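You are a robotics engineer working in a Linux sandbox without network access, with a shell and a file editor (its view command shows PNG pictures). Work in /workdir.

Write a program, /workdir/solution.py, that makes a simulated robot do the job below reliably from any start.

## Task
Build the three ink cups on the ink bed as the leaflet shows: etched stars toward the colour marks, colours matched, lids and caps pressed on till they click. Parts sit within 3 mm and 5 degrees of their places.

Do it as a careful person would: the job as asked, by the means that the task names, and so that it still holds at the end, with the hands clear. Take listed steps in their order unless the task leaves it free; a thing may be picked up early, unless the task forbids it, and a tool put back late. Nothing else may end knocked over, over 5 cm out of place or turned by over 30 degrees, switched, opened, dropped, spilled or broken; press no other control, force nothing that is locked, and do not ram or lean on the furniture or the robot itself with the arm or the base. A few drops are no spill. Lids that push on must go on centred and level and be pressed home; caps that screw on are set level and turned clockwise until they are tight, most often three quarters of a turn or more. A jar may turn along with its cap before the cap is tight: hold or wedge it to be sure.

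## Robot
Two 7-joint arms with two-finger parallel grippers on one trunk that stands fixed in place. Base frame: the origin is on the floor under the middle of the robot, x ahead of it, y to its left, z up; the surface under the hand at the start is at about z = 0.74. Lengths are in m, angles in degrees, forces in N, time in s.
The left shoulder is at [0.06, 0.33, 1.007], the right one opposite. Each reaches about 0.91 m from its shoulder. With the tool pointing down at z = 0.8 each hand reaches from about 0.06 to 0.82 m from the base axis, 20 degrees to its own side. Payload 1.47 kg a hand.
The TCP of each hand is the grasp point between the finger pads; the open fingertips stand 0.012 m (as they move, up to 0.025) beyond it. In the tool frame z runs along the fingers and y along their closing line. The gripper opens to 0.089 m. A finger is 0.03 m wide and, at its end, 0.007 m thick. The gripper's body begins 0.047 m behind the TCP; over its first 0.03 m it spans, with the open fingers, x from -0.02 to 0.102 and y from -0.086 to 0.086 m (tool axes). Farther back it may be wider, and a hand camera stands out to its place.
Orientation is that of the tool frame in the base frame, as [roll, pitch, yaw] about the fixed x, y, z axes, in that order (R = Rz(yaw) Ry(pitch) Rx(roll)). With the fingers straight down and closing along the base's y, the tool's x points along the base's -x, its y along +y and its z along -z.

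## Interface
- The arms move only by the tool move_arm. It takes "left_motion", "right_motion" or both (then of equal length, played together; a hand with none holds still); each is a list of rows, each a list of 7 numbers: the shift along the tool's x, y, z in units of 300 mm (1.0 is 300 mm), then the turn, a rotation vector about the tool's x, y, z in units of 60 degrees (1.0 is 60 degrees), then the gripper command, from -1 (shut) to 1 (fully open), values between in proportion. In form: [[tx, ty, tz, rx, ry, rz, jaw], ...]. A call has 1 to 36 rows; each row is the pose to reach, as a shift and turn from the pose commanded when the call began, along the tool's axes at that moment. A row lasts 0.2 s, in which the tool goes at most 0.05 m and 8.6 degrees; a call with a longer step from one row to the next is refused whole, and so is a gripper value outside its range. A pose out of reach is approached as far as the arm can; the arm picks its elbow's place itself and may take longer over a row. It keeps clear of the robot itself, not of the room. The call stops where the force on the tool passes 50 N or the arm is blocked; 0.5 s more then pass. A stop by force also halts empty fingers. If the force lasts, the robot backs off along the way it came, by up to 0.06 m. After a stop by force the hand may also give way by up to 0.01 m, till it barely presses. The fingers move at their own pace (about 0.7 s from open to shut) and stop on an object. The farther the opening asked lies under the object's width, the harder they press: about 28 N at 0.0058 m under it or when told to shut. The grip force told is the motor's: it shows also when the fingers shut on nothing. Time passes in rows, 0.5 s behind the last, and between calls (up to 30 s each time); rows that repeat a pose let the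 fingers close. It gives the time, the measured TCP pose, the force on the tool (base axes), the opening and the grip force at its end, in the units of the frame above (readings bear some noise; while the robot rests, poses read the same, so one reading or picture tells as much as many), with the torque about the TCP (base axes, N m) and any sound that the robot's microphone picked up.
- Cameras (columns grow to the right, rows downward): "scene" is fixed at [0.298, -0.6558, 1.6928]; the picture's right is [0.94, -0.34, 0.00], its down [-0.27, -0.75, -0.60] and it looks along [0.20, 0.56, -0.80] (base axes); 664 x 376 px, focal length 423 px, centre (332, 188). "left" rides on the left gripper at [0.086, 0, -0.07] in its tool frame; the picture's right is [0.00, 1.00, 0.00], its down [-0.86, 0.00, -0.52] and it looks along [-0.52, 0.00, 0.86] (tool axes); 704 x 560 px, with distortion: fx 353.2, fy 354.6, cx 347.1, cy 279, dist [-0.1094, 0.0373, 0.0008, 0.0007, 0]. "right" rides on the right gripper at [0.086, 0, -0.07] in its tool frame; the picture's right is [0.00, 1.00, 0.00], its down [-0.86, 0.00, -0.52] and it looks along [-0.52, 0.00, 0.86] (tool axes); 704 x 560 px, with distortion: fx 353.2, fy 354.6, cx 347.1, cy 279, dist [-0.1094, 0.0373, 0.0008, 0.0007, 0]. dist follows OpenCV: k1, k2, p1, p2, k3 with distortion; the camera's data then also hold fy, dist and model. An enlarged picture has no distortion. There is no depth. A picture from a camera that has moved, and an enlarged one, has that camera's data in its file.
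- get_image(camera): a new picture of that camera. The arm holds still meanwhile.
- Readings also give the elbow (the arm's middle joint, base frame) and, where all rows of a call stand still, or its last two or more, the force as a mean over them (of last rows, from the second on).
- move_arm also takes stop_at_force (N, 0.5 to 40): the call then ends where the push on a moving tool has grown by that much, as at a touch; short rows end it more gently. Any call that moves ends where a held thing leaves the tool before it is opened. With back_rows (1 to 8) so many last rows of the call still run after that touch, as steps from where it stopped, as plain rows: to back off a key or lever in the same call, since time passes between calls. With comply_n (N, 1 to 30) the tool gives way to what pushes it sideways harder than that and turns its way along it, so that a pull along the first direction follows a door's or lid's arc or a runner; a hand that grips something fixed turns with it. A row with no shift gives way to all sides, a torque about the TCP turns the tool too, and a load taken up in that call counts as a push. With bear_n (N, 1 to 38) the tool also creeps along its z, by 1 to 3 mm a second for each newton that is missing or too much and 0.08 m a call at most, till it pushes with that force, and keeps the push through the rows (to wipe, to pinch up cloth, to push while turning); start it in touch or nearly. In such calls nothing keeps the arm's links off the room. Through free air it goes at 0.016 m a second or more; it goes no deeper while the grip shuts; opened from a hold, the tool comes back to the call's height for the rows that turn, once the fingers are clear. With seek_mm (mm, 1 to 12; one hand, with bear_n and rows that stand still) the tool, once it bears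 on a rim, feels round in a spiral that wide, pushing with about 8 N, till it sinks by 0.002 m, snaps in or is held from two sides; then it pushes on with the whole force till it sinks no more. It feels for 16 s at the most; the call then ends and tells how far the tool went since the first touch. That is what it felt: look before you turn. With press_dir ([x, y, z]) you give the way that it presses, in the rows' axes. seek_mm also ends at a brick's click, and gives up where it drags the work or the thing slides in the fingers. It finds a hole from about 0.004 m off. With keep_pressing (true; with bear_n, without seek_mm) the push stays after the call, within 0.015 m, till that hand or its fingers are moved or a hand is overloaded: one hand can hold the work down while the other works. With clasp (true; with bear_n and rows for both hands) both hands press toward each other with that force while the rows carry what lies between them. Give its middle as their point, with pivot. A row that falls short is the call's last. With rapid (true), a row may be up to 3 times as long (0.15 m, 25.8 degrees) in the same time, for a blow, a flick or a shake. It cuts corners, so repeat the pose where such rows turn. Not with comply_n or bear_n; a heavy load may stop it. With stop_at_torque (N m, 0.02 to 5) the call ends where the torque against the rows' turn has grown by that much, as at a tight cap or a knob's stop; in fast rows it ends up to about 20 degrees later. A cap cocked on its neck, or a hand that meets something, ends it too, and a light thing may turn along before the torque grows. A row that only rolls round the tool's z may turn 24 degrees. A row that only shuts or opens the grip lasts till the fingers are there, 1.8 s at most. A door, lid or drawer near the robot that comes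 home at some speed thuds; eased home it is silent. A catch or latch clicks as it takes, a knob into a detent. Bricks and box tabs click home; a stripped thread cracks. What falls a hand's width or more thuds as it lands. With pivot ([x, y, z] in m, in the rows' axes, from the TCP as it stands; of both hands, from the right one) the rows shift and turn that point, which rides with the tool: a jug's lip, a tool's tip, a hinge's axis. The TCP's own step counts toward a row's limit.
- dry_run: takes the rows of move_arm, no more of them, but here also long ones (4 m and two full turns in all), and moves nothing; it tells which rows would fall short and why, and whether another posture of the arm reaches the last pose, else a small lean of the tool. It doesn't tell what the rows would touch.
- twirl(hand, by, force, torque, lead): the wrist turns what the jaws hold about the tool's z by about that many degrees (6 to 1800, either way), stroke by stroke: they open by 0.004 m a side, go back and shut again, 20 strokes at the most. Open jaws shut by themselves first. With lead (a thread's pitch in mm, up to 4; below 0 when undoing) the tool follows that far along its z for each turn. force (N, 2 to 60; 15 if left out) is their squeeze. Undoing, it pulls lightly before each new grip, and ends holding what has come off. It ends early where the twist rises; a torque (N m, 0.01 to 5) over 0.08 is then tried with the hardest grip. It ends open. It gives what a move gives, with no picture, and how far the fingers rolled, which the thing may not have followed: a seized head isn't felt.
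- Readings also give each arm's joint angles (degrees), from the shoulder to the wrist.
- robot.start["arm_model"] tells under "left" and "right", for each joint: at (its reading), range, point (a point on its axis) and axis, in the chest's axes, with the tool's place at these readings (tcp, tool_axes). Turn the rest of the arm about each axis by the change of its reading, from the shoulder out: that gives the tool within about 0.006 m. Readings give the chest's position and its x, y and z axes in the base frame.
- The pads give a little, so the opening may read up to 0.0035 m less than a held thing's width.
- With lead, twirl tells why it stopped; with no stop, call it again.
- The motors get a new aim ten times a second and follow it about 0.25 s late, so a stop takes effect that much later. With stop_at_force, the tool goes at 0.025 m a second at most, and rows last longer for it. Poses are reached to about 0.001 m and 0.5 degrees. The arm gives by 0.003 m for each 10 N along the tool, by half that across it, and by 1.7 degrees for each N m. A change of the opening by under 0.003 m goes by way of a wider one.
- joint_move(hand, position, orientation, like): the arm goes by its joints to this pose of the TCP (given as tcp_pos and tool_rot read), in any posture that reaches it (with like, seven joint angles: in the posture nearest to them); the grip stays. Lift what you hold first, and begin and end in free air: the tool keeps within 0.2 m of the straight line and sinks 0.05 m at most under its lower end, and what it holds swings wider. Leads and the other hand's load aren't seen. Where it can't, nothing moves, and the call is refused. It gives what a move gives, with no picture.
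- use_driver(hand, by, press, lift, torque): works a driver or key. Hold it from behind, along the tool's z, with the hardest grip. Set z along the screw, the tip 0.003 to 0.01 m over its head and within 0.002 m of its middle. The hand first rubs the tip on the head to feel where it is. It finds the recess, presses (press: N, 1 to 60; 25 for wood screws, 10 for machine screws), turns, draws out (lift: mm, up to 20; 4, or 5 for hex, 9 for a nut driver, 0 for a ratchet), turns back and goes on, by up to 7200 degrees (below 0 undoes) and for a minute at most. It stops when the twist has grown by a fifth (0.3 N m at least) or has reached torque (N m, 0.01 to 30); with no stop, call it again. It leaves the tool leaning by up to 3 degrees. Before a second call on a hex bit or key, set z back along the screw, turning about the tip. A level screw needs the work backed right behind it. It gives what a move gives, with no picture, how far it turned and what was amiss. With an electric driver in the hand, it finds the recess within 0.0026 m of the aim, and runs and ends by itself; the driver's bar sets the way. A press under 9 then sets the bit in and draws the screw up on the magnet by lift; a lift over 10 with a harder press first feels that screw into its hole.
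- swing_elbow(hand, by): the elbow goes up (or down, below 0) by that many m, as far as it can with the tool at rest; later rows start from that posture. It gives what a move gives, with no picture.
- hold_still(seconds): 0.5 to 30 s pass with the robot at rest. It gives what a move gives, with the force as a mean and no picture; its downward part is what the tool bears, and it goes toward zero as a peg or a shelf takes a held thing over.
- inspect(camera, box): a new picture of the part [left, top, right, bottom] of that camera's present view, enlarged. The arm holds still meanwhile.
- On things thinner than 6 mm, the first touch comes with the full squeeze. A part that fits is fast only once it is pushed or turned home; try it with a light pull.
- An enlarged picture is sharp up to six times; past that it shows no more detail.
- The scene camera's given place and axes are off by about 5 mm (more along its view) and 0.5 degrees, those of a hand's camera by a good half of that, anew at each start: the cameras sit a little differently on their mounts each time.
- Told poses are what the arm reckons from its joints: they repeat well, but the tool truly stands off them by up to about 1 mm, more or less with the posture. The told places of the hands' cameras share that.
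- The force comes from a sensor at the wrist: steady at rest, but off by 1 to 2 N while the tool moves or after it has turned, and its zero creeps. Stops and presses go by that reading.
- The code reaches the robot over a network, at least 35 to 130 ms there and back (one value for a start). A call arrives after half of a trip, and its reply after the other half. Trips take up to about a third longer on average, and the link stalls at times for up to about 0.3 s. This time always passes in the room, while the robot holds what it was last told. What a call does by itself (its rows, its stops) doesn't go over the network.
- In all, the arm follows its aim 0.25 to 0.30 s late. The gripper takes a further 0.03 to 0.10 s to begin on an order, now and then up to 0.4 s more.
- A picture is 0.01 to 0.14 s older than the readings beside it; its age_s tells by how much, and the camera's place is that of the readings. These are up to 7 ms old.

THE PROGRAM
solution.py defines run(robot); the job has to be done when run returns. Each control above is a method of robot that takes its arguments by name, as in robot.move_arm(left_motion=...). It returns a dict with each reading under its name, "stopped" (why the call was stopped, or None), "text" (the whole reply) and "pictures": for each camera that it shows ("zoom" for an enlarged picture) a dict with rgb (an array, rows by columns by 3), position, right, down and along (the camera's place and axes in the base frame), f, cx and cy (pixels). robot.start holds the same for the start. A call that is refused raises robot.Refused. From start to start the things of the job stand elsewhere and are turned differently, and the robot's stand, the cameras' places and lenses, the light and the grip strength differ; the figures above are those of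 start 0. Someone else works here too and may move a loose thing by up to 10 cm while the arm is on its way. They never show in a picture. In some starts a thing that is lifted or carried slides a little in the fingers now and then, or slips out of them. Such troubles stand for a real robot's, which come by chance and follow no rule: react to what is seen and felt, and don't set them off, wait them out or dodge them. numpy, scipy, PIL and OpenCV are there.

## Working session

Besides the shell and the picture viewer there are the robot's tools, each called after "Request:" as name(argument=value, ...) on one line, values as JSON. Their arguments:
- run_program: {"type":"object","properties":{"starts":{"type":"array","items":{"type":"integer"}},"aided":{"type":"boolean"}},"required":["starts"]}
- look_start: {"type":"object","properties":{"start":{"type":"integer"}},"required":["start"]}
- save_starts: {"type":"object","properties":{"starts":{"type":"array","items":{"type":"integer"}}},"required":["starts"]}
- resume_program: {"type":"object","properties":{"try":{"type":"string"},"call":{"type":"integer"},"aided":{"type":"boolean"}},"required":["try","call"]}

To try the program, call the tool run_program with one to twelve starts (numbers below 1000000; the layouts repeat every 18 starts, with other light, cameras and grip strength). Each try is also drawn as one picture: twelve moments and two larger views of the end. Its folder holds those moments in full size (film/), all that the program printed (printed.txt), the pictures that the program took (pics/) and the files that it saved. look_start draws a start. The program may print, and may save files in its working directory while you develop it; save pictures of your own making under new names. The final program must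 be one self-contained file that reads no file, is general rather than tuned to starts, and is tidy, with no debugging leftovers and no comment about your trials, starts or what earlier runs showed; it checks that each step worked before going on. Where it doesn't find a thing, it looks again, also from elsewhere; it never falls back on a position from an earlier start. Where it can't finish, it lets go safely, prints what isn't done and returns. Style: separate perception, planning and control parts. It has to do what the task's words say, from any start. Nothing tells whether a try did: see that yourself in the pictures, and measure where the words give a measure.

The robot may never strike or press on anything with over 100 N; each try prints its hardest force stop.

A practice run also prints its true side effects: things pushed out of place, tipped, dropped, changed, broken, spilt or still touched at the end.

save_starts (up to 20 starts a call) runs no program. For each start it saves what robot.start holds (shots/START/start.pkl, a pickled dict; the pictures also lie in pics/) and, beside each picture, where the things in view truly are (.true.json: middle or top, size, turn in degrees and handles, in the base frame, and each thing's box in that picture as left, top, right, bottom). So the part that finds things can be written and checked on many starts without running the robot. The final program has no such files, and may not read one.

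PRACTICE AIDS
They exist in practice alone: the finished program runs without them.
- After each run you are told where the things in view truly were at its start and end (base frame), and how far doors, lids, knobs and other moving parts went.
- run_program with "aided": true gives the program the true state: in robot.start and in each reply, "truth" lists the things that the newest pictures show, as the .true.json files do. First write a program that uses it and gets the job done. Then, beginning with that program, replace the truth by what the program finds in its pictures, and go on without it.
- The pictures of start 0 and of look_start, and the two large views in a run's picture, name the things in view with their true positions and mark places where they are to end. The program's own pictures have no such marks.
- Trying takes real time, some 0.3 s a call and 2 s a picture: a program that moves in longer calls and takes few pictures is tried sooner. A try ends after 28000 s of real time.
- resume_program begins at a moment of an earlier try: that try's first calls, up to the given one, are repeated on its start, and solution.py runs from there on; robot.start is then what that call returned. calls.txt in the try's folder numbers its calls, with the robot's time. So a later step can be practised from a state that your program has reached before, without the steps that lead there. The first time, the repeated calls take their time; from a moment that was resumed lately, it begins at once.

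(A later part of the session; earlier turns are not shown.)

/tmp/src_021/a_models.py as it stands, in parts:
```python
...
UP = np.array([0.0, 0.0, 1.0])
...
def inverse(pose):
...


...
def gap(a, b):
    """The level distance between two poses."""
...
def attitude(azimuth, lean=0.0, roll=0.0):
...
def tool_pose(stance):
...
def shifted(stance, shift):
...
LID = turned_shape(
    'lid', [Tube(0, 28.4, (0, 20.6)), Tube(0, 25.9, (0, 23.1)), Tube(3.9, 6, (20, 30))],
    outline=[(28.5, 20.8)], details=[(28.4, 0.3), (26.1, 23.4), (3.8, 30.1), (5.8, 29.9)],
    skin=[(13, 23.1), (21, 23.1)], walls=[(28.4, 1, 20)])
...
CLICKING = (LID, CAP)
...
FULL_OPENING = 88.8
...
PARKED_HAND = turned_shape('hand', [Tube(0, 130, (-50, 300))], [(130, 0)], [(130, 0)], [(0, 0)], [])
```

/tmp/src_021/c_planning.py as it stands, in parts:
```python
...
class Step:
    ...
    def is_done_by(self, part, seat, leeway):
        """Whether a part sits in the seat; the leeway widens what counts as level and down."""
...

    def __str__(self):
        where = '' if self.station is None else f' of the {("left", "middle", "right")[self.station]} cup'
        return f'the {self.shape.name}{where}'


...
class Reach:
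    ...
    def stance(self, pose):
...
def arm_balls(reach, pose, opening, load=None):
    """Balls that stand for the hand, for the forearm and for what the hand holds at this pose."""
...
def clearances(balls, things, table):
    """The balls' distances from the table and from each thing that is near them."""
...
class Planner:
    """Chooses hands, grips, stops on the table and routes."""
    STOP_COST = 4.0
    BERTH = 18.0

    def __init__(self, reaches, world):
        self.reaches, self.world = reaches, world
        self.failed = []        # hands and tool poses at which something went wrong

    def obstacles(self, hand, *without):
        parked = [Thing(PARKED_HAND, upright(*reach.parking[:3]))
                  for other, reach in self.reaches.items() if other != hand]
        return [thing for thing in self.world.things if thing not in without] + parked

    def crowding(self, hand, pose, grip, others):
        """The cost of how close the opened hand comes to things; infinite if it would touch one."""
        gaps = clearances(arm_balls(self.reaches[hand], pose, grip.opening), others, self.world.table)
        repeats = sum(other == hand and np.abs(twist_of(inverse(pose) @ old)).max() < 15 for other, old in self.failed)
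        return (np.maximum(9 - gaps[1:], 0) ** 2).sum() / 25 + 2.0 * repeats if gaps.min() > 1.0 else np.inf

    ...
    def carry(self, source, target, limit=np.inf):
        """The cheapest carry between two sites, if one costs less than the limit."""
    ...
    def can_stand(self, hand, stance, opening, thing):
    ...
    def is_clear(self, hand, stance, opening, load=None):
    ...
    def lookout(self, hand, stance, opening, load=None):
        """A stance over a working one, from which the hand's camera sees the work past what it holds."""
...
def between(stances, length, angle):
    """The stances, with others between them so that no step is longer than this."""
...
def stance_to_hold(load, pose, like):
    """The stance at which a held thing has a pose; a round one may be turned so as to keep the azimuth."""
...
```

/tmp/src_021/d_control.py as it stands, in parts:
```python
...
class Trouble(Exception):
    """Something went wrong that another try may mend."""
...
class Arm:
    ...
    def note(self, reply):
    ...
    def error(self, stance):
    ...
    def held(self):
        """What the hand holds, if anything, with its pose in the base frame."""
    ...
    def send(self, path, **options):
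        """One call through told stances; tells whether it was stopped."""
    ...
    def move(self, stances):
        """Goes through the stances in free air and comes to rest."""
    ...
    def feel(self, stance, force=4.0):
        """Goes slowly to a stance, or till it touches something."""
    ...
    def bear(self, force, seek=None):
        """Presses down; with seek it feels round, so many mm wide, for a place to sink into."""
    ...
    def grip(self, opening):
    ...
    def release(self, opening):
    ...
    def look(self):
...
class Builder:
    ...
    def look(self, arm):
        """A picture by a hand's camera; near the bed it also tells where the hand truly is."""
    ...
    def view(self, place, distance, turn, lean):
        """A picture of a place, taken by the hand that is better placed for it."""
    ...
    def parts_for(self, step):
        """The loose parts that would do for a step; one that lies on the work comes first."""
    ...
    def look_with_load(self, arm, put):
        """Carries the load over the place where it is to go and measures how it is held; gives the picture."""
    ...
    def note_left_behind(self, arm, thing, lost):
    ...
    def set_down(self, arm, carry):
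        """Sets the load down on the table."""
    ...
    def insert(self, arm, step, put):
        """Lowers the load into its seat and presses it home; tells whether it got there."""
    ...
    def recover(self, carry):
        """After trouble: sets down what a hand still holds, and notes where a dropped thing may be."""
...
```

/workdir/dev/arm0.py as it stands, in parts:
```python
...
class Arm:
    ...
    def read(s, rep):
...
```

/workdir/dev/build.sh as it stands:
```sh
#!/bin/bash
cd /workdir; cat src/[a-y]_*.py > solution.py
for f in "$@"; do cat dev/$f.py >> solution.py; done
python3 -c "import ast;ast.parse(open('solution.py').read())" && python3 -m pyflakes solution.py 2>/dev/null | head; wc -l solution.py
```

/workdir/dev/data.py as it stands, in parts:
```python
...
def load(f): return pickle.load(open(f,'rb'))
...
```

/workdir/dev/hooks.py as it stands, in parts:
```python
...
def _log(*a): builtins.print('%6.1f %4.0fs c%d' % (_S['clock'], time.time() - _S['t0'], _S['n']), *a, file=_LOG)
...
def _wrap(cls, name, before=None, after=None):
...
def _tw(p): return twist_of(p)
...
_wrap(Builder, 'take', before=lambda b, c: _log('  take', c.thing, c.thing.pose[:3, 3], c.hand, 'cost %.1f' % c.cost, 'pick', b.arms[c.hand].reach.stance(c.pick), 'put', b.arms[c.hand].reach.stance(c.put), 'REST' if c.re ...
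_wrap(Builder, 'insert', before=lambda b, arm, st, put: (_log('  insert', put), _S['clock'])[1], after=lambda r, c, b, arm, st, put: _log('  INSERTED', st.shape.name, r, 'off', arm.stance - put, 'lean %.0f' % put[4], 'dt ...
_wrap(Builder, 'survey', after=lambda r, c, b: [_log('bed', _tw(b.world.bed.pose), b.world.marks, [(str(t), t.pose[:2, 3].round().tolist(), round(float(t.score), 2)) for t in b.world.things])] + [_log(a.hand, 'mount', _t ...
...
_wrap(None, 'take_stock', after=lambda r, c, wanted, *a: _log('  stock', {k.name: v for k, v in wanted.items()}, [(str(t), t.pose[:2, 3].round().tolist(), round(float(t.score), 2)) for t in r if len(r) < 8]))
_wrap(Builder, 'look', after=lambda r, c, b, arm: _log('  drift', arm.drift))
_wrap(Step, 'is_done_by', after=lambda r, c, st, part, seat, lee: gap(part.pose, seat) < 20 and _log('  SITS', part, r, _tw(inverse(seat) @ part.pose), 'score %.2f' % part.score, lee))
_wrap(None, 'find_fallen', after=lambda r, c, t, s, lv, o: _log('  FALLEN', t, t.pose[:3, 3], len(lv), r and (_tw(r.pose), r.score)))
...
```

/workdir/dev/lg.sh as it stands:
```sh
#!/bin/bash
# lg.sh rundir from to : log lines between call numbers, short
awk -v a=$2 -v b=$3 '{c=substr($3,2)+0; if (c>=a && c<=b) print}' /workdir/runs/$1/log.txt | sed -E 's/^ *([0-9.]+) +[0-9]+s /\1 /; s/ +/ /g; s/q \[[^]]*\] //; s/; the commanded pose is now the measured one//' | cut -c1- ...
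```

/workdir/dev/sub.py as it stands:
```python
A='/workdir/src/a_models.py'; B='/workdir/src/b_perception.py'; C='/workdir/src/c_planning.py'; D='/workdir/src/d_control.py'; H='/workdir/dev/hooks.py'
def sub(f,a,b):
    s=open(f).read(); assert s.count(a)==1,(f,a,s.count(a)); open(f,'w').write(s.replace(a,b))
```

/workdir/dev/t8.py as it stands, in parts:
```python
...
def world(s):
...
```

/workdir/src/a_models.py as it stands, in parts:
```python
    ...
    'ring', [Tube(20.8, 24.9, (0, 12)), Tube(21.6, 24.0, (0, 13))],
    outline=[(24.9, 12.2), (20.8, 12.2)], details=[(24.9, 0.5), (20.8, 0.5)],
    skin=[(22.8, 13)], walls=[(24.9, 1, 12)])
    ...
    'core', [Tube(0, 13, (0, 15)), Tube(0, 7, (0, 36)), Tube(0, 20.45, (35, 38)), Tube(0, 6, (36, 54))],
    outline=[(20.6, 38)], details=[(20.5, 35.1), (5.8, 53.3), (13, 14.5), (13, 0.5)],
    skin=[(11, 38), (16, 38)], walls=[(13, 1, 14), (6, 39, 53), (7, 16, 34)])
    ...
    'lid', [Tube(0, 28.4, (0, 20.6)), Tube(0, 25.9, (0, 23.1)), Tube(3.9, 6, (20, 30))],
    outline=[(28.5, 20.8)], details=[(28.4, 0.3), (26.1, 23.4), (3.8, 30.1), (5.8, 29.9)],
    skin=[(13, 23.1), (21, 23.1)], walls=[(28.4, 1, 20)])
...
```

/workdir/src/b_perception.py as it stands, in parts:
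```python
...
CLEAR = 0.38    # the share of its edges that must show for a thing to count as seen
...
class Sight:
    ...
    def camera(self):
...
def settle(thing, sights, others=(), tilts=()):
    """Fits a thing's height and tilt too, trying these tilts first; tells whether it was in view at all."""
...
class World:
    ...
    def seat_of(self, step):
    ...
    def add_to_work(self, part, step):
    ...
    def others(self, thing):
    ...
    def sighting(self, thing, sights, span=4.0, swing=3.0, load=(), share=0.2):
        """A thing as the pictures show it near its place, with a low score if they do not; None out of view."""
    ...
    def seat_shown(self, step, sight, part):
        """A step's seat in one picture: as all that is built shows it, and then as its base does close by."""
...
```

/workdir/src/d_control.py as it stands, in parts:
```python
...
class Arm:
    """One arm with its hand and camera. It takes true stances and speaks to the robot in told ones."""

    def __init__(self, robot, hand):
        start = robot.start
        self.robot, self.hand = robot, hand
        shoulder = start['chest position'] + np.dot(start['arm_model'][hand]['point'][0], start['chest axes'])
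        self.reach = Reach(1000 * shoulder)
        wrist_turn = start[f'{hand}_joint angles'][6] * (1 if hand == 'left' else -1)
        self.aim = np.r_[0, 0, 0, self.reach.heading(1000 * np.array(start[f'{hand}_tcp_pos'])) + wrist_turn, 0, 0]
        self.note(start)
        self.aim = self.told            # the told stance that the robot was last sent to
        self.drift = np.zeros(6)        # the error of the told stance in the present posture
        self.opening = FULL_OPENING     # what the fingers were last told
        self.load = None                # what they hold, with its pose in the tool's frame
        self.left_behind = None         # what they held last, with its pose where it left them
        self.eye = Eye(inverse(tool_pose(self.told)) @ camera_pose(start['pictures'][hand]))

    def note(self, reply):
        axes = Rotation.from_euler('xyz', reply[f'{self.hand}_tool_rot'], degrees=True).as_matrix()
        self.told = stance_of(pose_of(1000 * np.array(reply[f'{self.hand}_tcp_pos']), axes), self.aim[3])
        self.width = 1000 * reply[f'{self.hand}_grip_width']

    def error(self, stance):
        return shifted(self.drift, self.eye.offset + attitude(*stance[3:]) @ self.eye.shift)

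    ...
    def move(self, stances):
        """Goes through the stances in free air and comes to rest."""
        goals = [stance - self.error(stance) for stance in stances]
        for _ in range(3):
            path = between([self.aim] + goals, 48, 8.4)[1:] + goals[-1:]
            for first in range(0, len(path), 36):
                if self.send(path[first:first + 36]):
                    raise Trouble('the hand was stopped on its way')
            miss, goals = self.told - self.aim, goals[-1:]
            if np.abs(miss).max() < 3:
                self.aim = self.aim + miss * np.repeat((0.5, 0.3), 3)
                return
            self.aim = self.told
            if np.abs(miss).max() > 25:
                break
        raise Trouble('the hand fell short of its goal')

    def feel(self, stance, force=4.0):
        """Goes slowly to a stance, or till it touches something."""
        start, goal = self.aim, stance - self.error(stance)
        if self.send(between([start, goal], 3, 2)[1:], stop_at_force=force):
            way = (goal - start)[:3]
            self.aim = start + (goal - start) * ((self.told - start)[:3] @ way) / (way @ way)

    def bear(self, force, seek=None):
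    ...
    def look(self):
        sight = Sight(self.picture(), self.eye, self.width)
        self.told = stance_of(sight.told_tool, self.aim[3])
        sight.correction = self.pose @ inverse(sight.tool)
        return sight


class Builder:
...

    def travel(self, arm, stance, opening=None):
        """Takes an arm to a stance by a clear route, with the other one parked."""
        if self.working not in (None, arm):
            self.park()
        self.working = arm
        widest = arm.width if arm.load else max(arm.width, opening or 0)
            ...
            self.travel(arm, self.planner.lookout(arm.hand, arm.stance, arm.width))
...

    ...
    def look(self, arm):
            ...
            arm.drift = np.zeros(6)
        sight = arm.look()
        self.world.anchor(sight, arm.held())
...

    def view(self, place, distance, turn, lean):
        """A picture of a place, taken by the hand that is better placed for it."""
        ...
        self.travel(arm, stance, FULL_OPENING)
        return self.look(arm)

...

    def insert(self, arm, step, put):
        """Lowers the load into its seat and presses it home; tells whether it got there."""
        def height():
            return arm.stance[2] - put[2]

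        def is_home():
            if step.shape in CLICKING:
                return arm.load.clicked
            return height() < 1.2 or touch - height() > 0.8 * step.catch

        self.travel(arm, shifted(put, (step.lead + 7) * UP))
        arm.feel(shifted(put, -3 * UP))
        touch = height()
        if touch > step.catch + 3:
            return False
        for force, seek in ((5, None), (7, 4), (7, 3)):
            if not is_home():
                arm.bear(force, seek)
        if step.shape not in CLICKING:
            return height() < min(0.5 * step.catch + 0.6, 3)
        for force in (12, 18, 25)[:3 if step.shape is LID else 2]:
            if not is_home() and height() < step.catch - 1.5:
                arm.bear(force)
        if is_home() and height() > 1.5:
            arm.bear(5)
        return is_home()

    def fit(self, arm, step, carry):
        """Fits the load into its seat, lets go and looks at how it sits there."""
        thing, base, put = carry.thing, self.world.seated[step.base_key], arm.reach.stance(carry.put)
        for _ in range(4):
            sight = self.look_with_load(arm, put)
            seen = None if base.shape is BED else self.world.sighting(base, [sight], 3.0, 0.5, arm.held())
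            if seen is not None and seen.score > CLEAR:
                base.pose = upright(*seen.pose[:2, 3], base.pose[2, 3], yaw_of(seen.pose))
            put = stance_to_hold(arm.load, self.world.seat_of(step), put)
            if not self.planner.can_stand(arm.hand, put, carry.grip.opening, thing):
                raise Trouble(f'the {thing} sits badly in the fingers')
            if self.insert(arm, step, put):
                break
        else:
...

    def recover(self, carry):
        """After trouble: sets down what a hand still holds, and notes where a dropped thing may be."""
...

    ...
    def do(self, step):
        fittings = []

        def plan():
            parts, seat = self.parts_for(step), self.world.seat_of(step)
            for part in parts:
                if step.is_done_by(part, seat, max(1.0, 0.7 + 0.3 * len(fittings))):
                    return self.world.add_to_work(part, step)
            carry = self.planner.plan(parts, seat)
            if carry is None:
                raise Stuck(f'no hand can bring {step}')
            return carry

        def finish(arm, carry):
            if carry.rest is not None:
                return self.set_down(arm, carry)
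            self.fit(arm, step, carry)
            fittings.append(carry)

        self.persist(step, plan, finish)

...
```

```bash
cd /workdir/dev; python3 - <<'E'
from sub import *
sub(A,"outline=[(20.6, 38)], details=[(20.5, 35.1), (5.8, 53.3), (13, 14.5), (13, 0.5)],","outline=[(20.35, 38)], details=[(20.3, 35.1), (5.8, 53.3), (12.85, 14.5), (12.85, 0.5)],")
sub(A,"outline=[(24.9, 12.2), (20.8, 12.2)], details=[(24.9, 0.5), (20.8, 0.5)],","outline=[(25.05, 12.2), (20.9, 12.2)], details=[(25.05, 0.5), (20.9, 0.5)],")
sub(A,"outline=[(28.5, 20.8)]","outline=[(28.4, 20.8)]")
# planning
sub(C,'''    def __str__(self):
        where =''','''    def is_felt_home(self, touch, height):
        """Whether a part is down, by its height over the seat now and at its first touch, which may be the rim's."""
        rim_error = touch - self.catch if abs(touch - self.catch) < min(1.8, self.catch / 2) else 0.0
        return height - rim_error < max(0.25 * self.catch + 0.3, 1.5 if rim_error == 0 else 0)

    def __str__(self):
        where =''')
sub(C,'''    BERTH = 18.0
''','''    BERTH = 18.0
    ELBOW_ROOM = 300.0          # between a working hand and a parked one
''')
sub(C,'''        gaps = clearances(arm_balls(self.reaches[hand], pose, grip.opening), others, self.world.table)
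''','''        if any(other.shape is PARKED_HAND and gap(other.pose, pose) < self.ELBOW_ROOM for other in others):
            return np.inf
        gaps = clearances(arm_balls(self.reaches[hand], pose, grip.opening), others, self.world.table)
''')
# control
sub(D,'''        self.drift = np.zeros(6)        # the error of the told stance in the present posture
''','')
sub(D,'''        return shifted(self.drift, self.eye.offset + attitude(*stance[3:]) @ self.eye.shift)''','''        return np.r_[self.eye.offset + attitude(*stance[3:]) @ self.eye.shift, 0, 0, 0]''')
sub(D,'''        sight.correction = self.pose @ inverse(sight.tool)
''','')
sub(D,'''        self.width = 1000 * reply[f'{self.hand}_grip_width']
''','''        self.width, self.joints = 1000 * reply[f'{self.hand}_grip_width'], reply[f'{self.hand}_joint angles']
''')
sub(D,'''    """One arm with its hand and camera. It takes true stances and speaks to the robot in told ones."""
''','''    """One arm with its hand and camera. It takes true stances and speaks to the robot in told ones."""
    RESTING_JOINTS = [0, -45, 0, 150, 0, 65, 0]
''')
sub(D,'''        self.opening = FULL_OPENING     # what the fingers were last told
''','''        self.is_cramped = False         # whether its joints have kept it from a stance
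        self.opening = FULL_OPENING     # what the fingers were last told
''')
sub(D,'''        raise Trouble('the hand fell short of its goal')
''','''        self.is_cramped = True
        raise Trouble('the hand fell short of its goal')

    @property
    def is_wound_up(self):
        return self.is_cramped or self.joints[5] < 5 or abs(self.joints[4]) > 120

    def unwind(self):
        """Goes by its joints to the parking stance, in a plain posture; it has to be near there already."""
        self.aim, self.is_cramped = self.reach.parking, False
        orientation = Rotation.from_matrix(attitude(*self.aim[3:])).as_euler('xyz', degrees=True)
        self.note(self.robot.joint_move(hand=self.hand, position=(self.aim[:3] / 1000).tolist(),
                                        orientation=orientation.tolist(), like=self.RESTING_JOINTS))
''')
s=open(D).read()
a=s.index("    def travel(self"); b=s.index("    def view(self")
s=s[:a]+'''    def follow_route(self, arm, stance, opening=None):
        widest = arm.width if arm.load else max(arm.width, opening or 0)
        if opening is not None and arm.load is None and not self.planner.is_clear(arm.hand, arm.stance, widest):
            self.follow_route(arm, self.planner.lookout(arm.hand, arm.stance, arm.width))
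        route = self.planner.route(arm.hand, arm.stance, stance, widest, arm.load)
        if route is None:
            raise Trouble('there is no clear route')
        arm.opening = arm.opening if opening is None else opening
        arm.move(route)

    def travel(self, arm, stance, opening=None):
        """Takes an arm to a stance by a clear route, with the other one parked."""
        if self.working not in (None, arm) or arm.is_cramped or arm.is_wound_up and arm.load is None:
            self.park()
        self.working = arm
        self.follow_route(arm, stance, opening)

    def park(self):
        arm = self.working
        if arm is None:
            return
        try:
            self.follow_route(arm, np.r_[arm.reach.parking[:3], arm.stance[3:]] if arm.is_wound_up else arm.reach.parking)
        except Trouble:
            if not arm.is_cramped or np.linalg.norm(arm.stance[:3] - arm.reach.parking[:3]) > 120:
                raise
        if arm.is_wound_up:
            arm.unwind()
        self.working = None

'''+s[b:]
s=s.replace("self.look(arm)","arm.look()")
a=s.index("    def insert(self"); b=s.index("    def recover(self")
s=s[:a]+'''    def insert(self, arm, step, put):
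        """Lowers the load into its seat and presses it home; tells whether it got there."""
        def height():
            return (arm.pose @ arm.load.pose - tool_pose(put) @ arm.load.pose)[2, 3]

        def is_home():
            return arm.load.clicked if step.shape in CLICKING else step.is_felt_home(touch, height())

        self.travel(arm, shifted(put, (step.lead + 7) * UP))
        arm.feel(shifted(put, -3 * UP))
        touch = height()
        if touch > step.catch + 3:
            return False
        for force, seek in ((5, None), (7, 3), (7, 4)):
            if not is_home():
                arm.bear(force, seek)
        if step.shape in CLICKING:
            for force in (12, 18, 25)[:3 if step.shape is LID else 2]:
                if not is_home() and height() < step.catch - 1.5:
                    arm.bear(force)
        if is_home() and height() > 1.5:
            arm.bear(5)
        return is_home()

    def fit(self, arm, step, carry):
        """Fits the load into its seat, lets go and looks at how it sits there."""
        thing, put = carry.thing, arm.reach.stance(carry.put)
        for _ in range(4):
            sight = self.look_with_load(arm, put)
            seat = self.world.seat_shown(step, sight, *arm.held())
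            put = stance_to_hold(arm.load, seat, put)
            if not self.planner.can_stand(arm.hand, put, carry.grip.opening, thing):
                raise Trouble(f'the {thing} sits badly in the fingers')
            if self.insert(arm, step, put):
                break
        else:
            self.planner.failed.append((arm.hand, carry.put))
            raise Trouble(f'the {thing} did not go home')
        arm.release(carry.grip.opening)
        self.note_left_behind(arm, thing, lost=True)
        thing.pose = seat
        self.travel(arm, self.planner.lookout(arm.hand, arm.stance, carry.grip.opening))
        sights = [arm.look()]
        seen = self.world.sighting(thing, sights, 2.0, 1.0)
        if seen is not None and settle(seen, sights, self.world.others(thing)) and seen.score > CLEAR:
            if step.is_done_by(seen, seat, 3.0):
                self.world.add_to_work(thing, step)

'''+s[b:]
open(D,'w').write(s)
sub(D,'''        fittings = []

        def plan():
            parts, seat = self.parts_for(step), self.world.seat_of(step)
            for part in parts:
                if step.is_done_by(part, seat, max(1.0, 0.7 + 0.3 * len(fittings))):
                    return self.world.add_to_work(part, step)
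''','''        def plan():
            if (step.shape, step.station) in self.world.seated:
                return None
            parts, seat = self.parts_for(step), self.world.seat_of(step)
            for part in parts:
                if step.is_done_by(part, seat, 1.0):
                    return self.world.add_to_work(part, step)
''')
sub(D,'''            if carry.rest is not None:
                return self.set_down(arm, carry)
            self.fit(arm, step, carry)
            fittings.append(carry)
''','''            return self.fit(arm, step, carry) if carry.rest is None else self.set_down(arm, carry)
''')
sub(H,'''_wrap(Builder, 'look', after=lambda r, c, b, arm: _log('  drift', arm.drift))
''','''_wrap(World, 'seat_shown', after=lambda r, c, w, st, *a: _log('  seat', _tw(inverse(w.seat_of(st)) @ r)))
_wrap(Arm, 'unwind', before=lambda arm: list(arm.joints), after=lambda r, c, arm: _log('  UNWIND', c, arm.joints, arm.told, _S['rep']['text'][-200:]))
_wrap(Step, 'is_felt_home', after=lambda r, c, st, t, h: _S.update(felt=(round(float(t), 1), round(float(h), 1))))
''')
sub(H,"'lean %.0f' % put[4], 'dt","'lean %.0f' % put[4], _S.pop('felt', ''), 'dt")
E
grep -n "is_done_by" -A8 ../src/c_planning.py | head -20; ./build.sh hooks; sed -n 1,400p ../runs/021_start7/calls.txt | sed -n '140,160p' | cut -c1-150; dev=1; ./lg.sh 021_start7 128 158 230 | grep -v -E "drift|picture|seen"
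```

```text
21:    def is_done_by(self, part, seat, leeway):
22-        """Whether a part sits in the seat; the leeway widens what counts as level and down."""
23-        offset = twist_of(inverse(seat) @ part.pose)
24-        if self.shape in CLICKING:
25-            return part.clicked and np.abs(offset[:3]).max() < 3 * leeway
26-        square = self.shape.is_round or abs(offset[5]) < 3
27-        return square and gap(part.pose, seat) < 3 and offset[2] < 1.4 * leeway and slant_of(part.pose) < 1.8 * leeway
28-
29-    def is_felt_home(self, touch, height):
1874 solution.py
140 269.8 s get_image
141 271.9 s move_arm
142 273.9 s move_arm
143 274.9 s move_arm
144 279.7 s move_arm
145 284.4 s move_arm
146 284.5 s get_image
147 286.2 s move_arm
148 289.1 s move_arm
149 290.8 s move_arm
150 293.5 s move_arm
151 293.6 s get_image
152 295.5 s move_arm
153 297.0 s move_arm
154 299.2 s move_arm
155 300.7 s move_arm
156 302.1 s move_arm
157 302.2 s get_image
158 306.6 s move_arm
159 309.6 s move_arm
160 310.7 s move_arm
249.0 c128 held ring True 0.66 [ 0.6 -0. -0. -0. -0.5 0. ]
249.0 c128 insert [670. 87.5 793.9 -20.1 0.5 0. ]
251.0 c129 l 6 [670.1 87.5 804.6 -20. 0.4 0.1] dev [ 0.1 0. -0.3] w50.2 F [ 0.4 0.2 -0.3] e1149 dt2.0 err [ 1. -0. -0.9] tilt 1
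252.9 c130 l 5 {'stop_at_force': 4.0} [670.7 87.6 794. -20. 0.4 0.1] dev [0.7 0.1 3.1] w50.2 F [-0.1 -0.1 0.4] e1144 dt1.9 STOP err [ 1.5 0.3 -1.5] tilt 0
252.9 c130 INSERTED ring True off [ 0.7 0.1 0.1 0.1 -0.1 0.1] lean 0 dt 3.9
253.9 c131 l 1 [670.6 87.6 794. -20. 0.4 0.1] dev [ 0.6 0.1 -0. ] w62.0 F [-0.1 0. 0. ] e1144 dt1.0 
255.4 c132 l 4 [671. 87.3 879.2 -20. 0.4 0.1] dev [ 0.4 -0.3 0.2] w62.0 F [-0.1 0.1 -0.2] e1170 dt1.5 
255.4 c133 SITS ring True [-1.2 0.4 -1.1 0.9 0.8 -0. ] score 0.91 1.0
255.4 c133 SITS ring True [-1.2 0.4 -1.1 0.9 0.8 -0. ] score 0.78 1.0
255.4 c133 STEP the barrel of the right cup
255.4 c133 take yellow barrel [927.3 345. 738.9] left cost 12.2 pick [917.6 345. 786.9 0. 50. 0. ] put [511.5 45.1 786.9 -30. 50. 0. ] REST
258.7 c134 l 12 [917.8 344.7 872.7 0. 50. -0. ] dev [ 0.2 -0.3 0.8] w62.0 F [-0.4 -0.3 -0.2] e1063 dt3.3 
260.5 c136 l 5 [916.2 345.8 819.7 -0. 50. 0.1] dev [-0.2 0.3 -0.1] w62.0 F [-0.4 -0.2 -0.4] e1030 dt1.8 
263.5 c137 l 11 {'stop_at_force': 4.0} [916.9 345.3 786.5 -0.1 50. 0. ] dev [ 0.5 -0.2 -0.3] w62.0 F [ 0.2 -0.5 0. ] e1004 dt3.0 
265.4 c138 l 1 [916.7 345.7 786.5 -0.1 50. 0.1] dev [ 0.3 0.2 -0.3] w49.5 F [-0.1 0.1 0.1] e1004 dt1.9 
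269.7 c139 l 18 [448.6 81.2 870.9 -30.1 49.8 -0.1] dev [-1. 0.3 -1. ] w49.5 F [ 0.3 0.1 -1.1] e1291 dt4.3 err [-1.3 -0.2 -0.4] tilt 0
269.7 c140 held yellow barrel True 0.89 [ 2.3 -0.1 1.4 -0. -0. -0. ]
271.9 c141 l 7 [510.1 47. 799.3 -30.1 49.9 0.2] dev [ 0.5 0.8 -0.4] w49.5 F [ 0.1 -0.1 -1.2] e1228 dt2.2 err [ 1.7 0. -1.1] tilt 0
273.9 c142 l 6 {'stop_at_force': 4.0} [510.4 45.9 786.2 -30. 50.1 0.1] dev [ 0.8 -0.3 4.5] w49.5 F [-0.4 0. 0.4] e1217 dt2.0 STOP err [ 1.3 -0.5 -1.2] tilt 0
274.9 c143 l 1 [510.4 45.9 786.2 -30. 50.1 0.1] dev [ 0.8 -0.4 -0. ] w62.4 F [-0.1 0. 0.1] e1217 dt1.0 
274.9 c143 take yellow barrel [520.9 40. 738.9] right cost 0.3 pick [520.9 40. 783.5 40. -0. 0. ] put [669.6 -88.1 815.5 20.1 -0. 0. ] 
279.7 c144 l 20 [349.4 428.7 999.4 -0.3 10. 0.1] dev [-0.7 -0.3 -0.6] w62.4 F [0. 0. 0.4] e1249 dt4.8 
284.4 c145 r 20 [520.3 40.2 867.5 40.3 -0.3 -0.1] dev [-0.6 0.2 -1. ] w62.4 F [ 0.2 -0.3 0.1] e1189 dt4.7 
286.2 c147 r 5 [518.4 40.4 815.1 39.8 -0.1 -0.1] dev [-0.5 -0.2 -0.5] w62.4 F [ 0.3 -0.1 -0.3] e1172 dt1.8 
289.1 c148 r 11 {'stop_at_force': 4.0} [518.5 40.4 781.6 39.8 -0.1 -0.1] dev [-0.4 -0.2 -1. ] w62.4 F [-0.2 0.1 0.2] e1160 dt2.9 
290.8 c149 r 1 [518.5 40.5 783.1 40.1 0. -0. ] dev [-0.4 -0.1 0.5] w50.2 F [-0.8 0.6 2.5] e1161 dt1.7 
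293.5 c150 r 10 [669.5 -88. 900.1 20.3 0. 0.1] dev [-0.1 0.1 -0.3] w50.2 F [-0.3 -0.3 -0.7] e1148 dt2.7 err [-0.2 0.2 -2.5] tilt 0
293.5 c151 held yellow barrel True 0.76 [ 1.4 0. -0.4 0. -0.2 0. ]
293.5 c151 insert [667.7 -88.8 815.6 20.1 0.2 -0. ]
295.5 c152 r 6 [667.4 -88.5 829.9 20.2 0. 0.2] dev [-0.3 0.3 -0.6] w50.2 F [-0.3 0. -1. ] e1130 dt2.0 err [ 0.4 1.1 -1.3] tilt 0
297.0 c153 r 6 {'stop_at_force': 4.0} [667.2 -88.8 821.2 20.2 0. 0.2] dev [-0.5 -0. 8.7] w50.2 F [ 0.1 0. -1.3] e1126 dt1.5 STOP err [ 0.1 0.9 -2. ] tilt 1
299.2 c154 r 8 {'bear_n': 5} [668.8 -88.3 815.2 20.2 0.4 0. ] dev [ 1.2 0.4 -6.1] w50.2 F [ 0.1 -0.2 3.6] e1124 dt2.2 err [-0.3 0.5 -2.1] tilt 0
299.2 c154 INSERTED barrel True off [ 1.1 0.5 -0.4 0.1 0.3 0. ] lean 0 dt 5.7
300.7 c155 r 1 [668.7 -88.3 815.2 20.2 0.5 0. ] dev [-0.1 0. 0. ] w62.4 F [ 0.1 0. -0.2] e1124 dt1.5 
302.1 c156 r 4 [668.7 -88.7 897.3 20.2 0. -0.2] dev [ 0. -0.4 -2.8] w62.4 F [ 0. -0.2 -0.2] e1148 dt1.4 
302.1 c157 SITS yellow barrel True [ 0.2 0.2 0.1 0.2 -0.6 0. ] score 0.84 1.0
302.1 c157 SITS yellow barrel True [ 0.2 0.2 0.1 0.2 -0.6 0. ] score 0.61 1.0
302.1 c157 STEP the barrel of the middle cup
302.1 c157 take blue barrel [748.2 336. 738.9] left cost 0.8 pick [748.2 336. 783.5 0. 0. 0. ] put [668.5 -0.3 815.5 -30.1 -0. 0. ] 
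306.6 c158 r 17 [ 348.8 -427.8 999.5 -0.2 10.1 -0. ] dev [-1.5 1.2 -0.5] w62.4 F [ 0.2 -0.3 -0.3] e1226 dt4.5 
```

```bash
cd /workdir/dev; python3 - <<'E'
from sub import *
sub(D,'''        self.travel(arm, shifted(put, (step.lead + 7) * UP))
        arm.feel(shifted(put, -3 * UP))
        touch = height()
''','''        self.travel(arm, shifted(put, (step.lead + 10) * UP))
        miss = np.zeros(3) if arm.feel(shifted(put, (step.catch + 2.5) * UP)) else (arm.stance - put)[:3] * [1, 1, 0]
        arm.feel(shifted(put, -miss - 3 * UP))
        touch = height()
''')
sub(D,'''        """Goes slowly to a stance, or till it touches something."""
        start, goal = self.aim, stance - self.error(stance)
        if self.send(between([start, goal], 3, 2)[1:], stop_at_force=force):
            way = (goal - start)[:3]
            self.aim = start + (goal - start) * ((self.told - start)[:3] @ way) / (way @ way)
''','''        """Goes slowly to a stance, or till it touches something; tells whether it did."""
        start, goal = self.aim, stance - self.error(stance)
        touched = self.send(between([start, goal], 3, 2)[1:], stop_at_force=force)
        if touched:
            way = (goal - start)[:3]
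            self.aim = start + (goal - start) * ((self.told - start)[:3] @ way) / (way @ way)
        return touched
''')
sub(D,'''        miss = np.zeros(3) if arm.feel(shifted(put, (step.catch + 2.5) * UP)) else (arm.stance - put)[:3] * [1, 1, 0]
        arm.feel(shifted(put, -miss - 3 * UP))
''','''        if not arm.feel(shifted(put, (step.catch + 2.5) * UP)):
            arm.feel(shifted(put, (put - arm.stance)[:3] * [1, 1, 0] - 3 * UP))
''')
E
./build.sh hooks
```

```text
1877 solution.py
```

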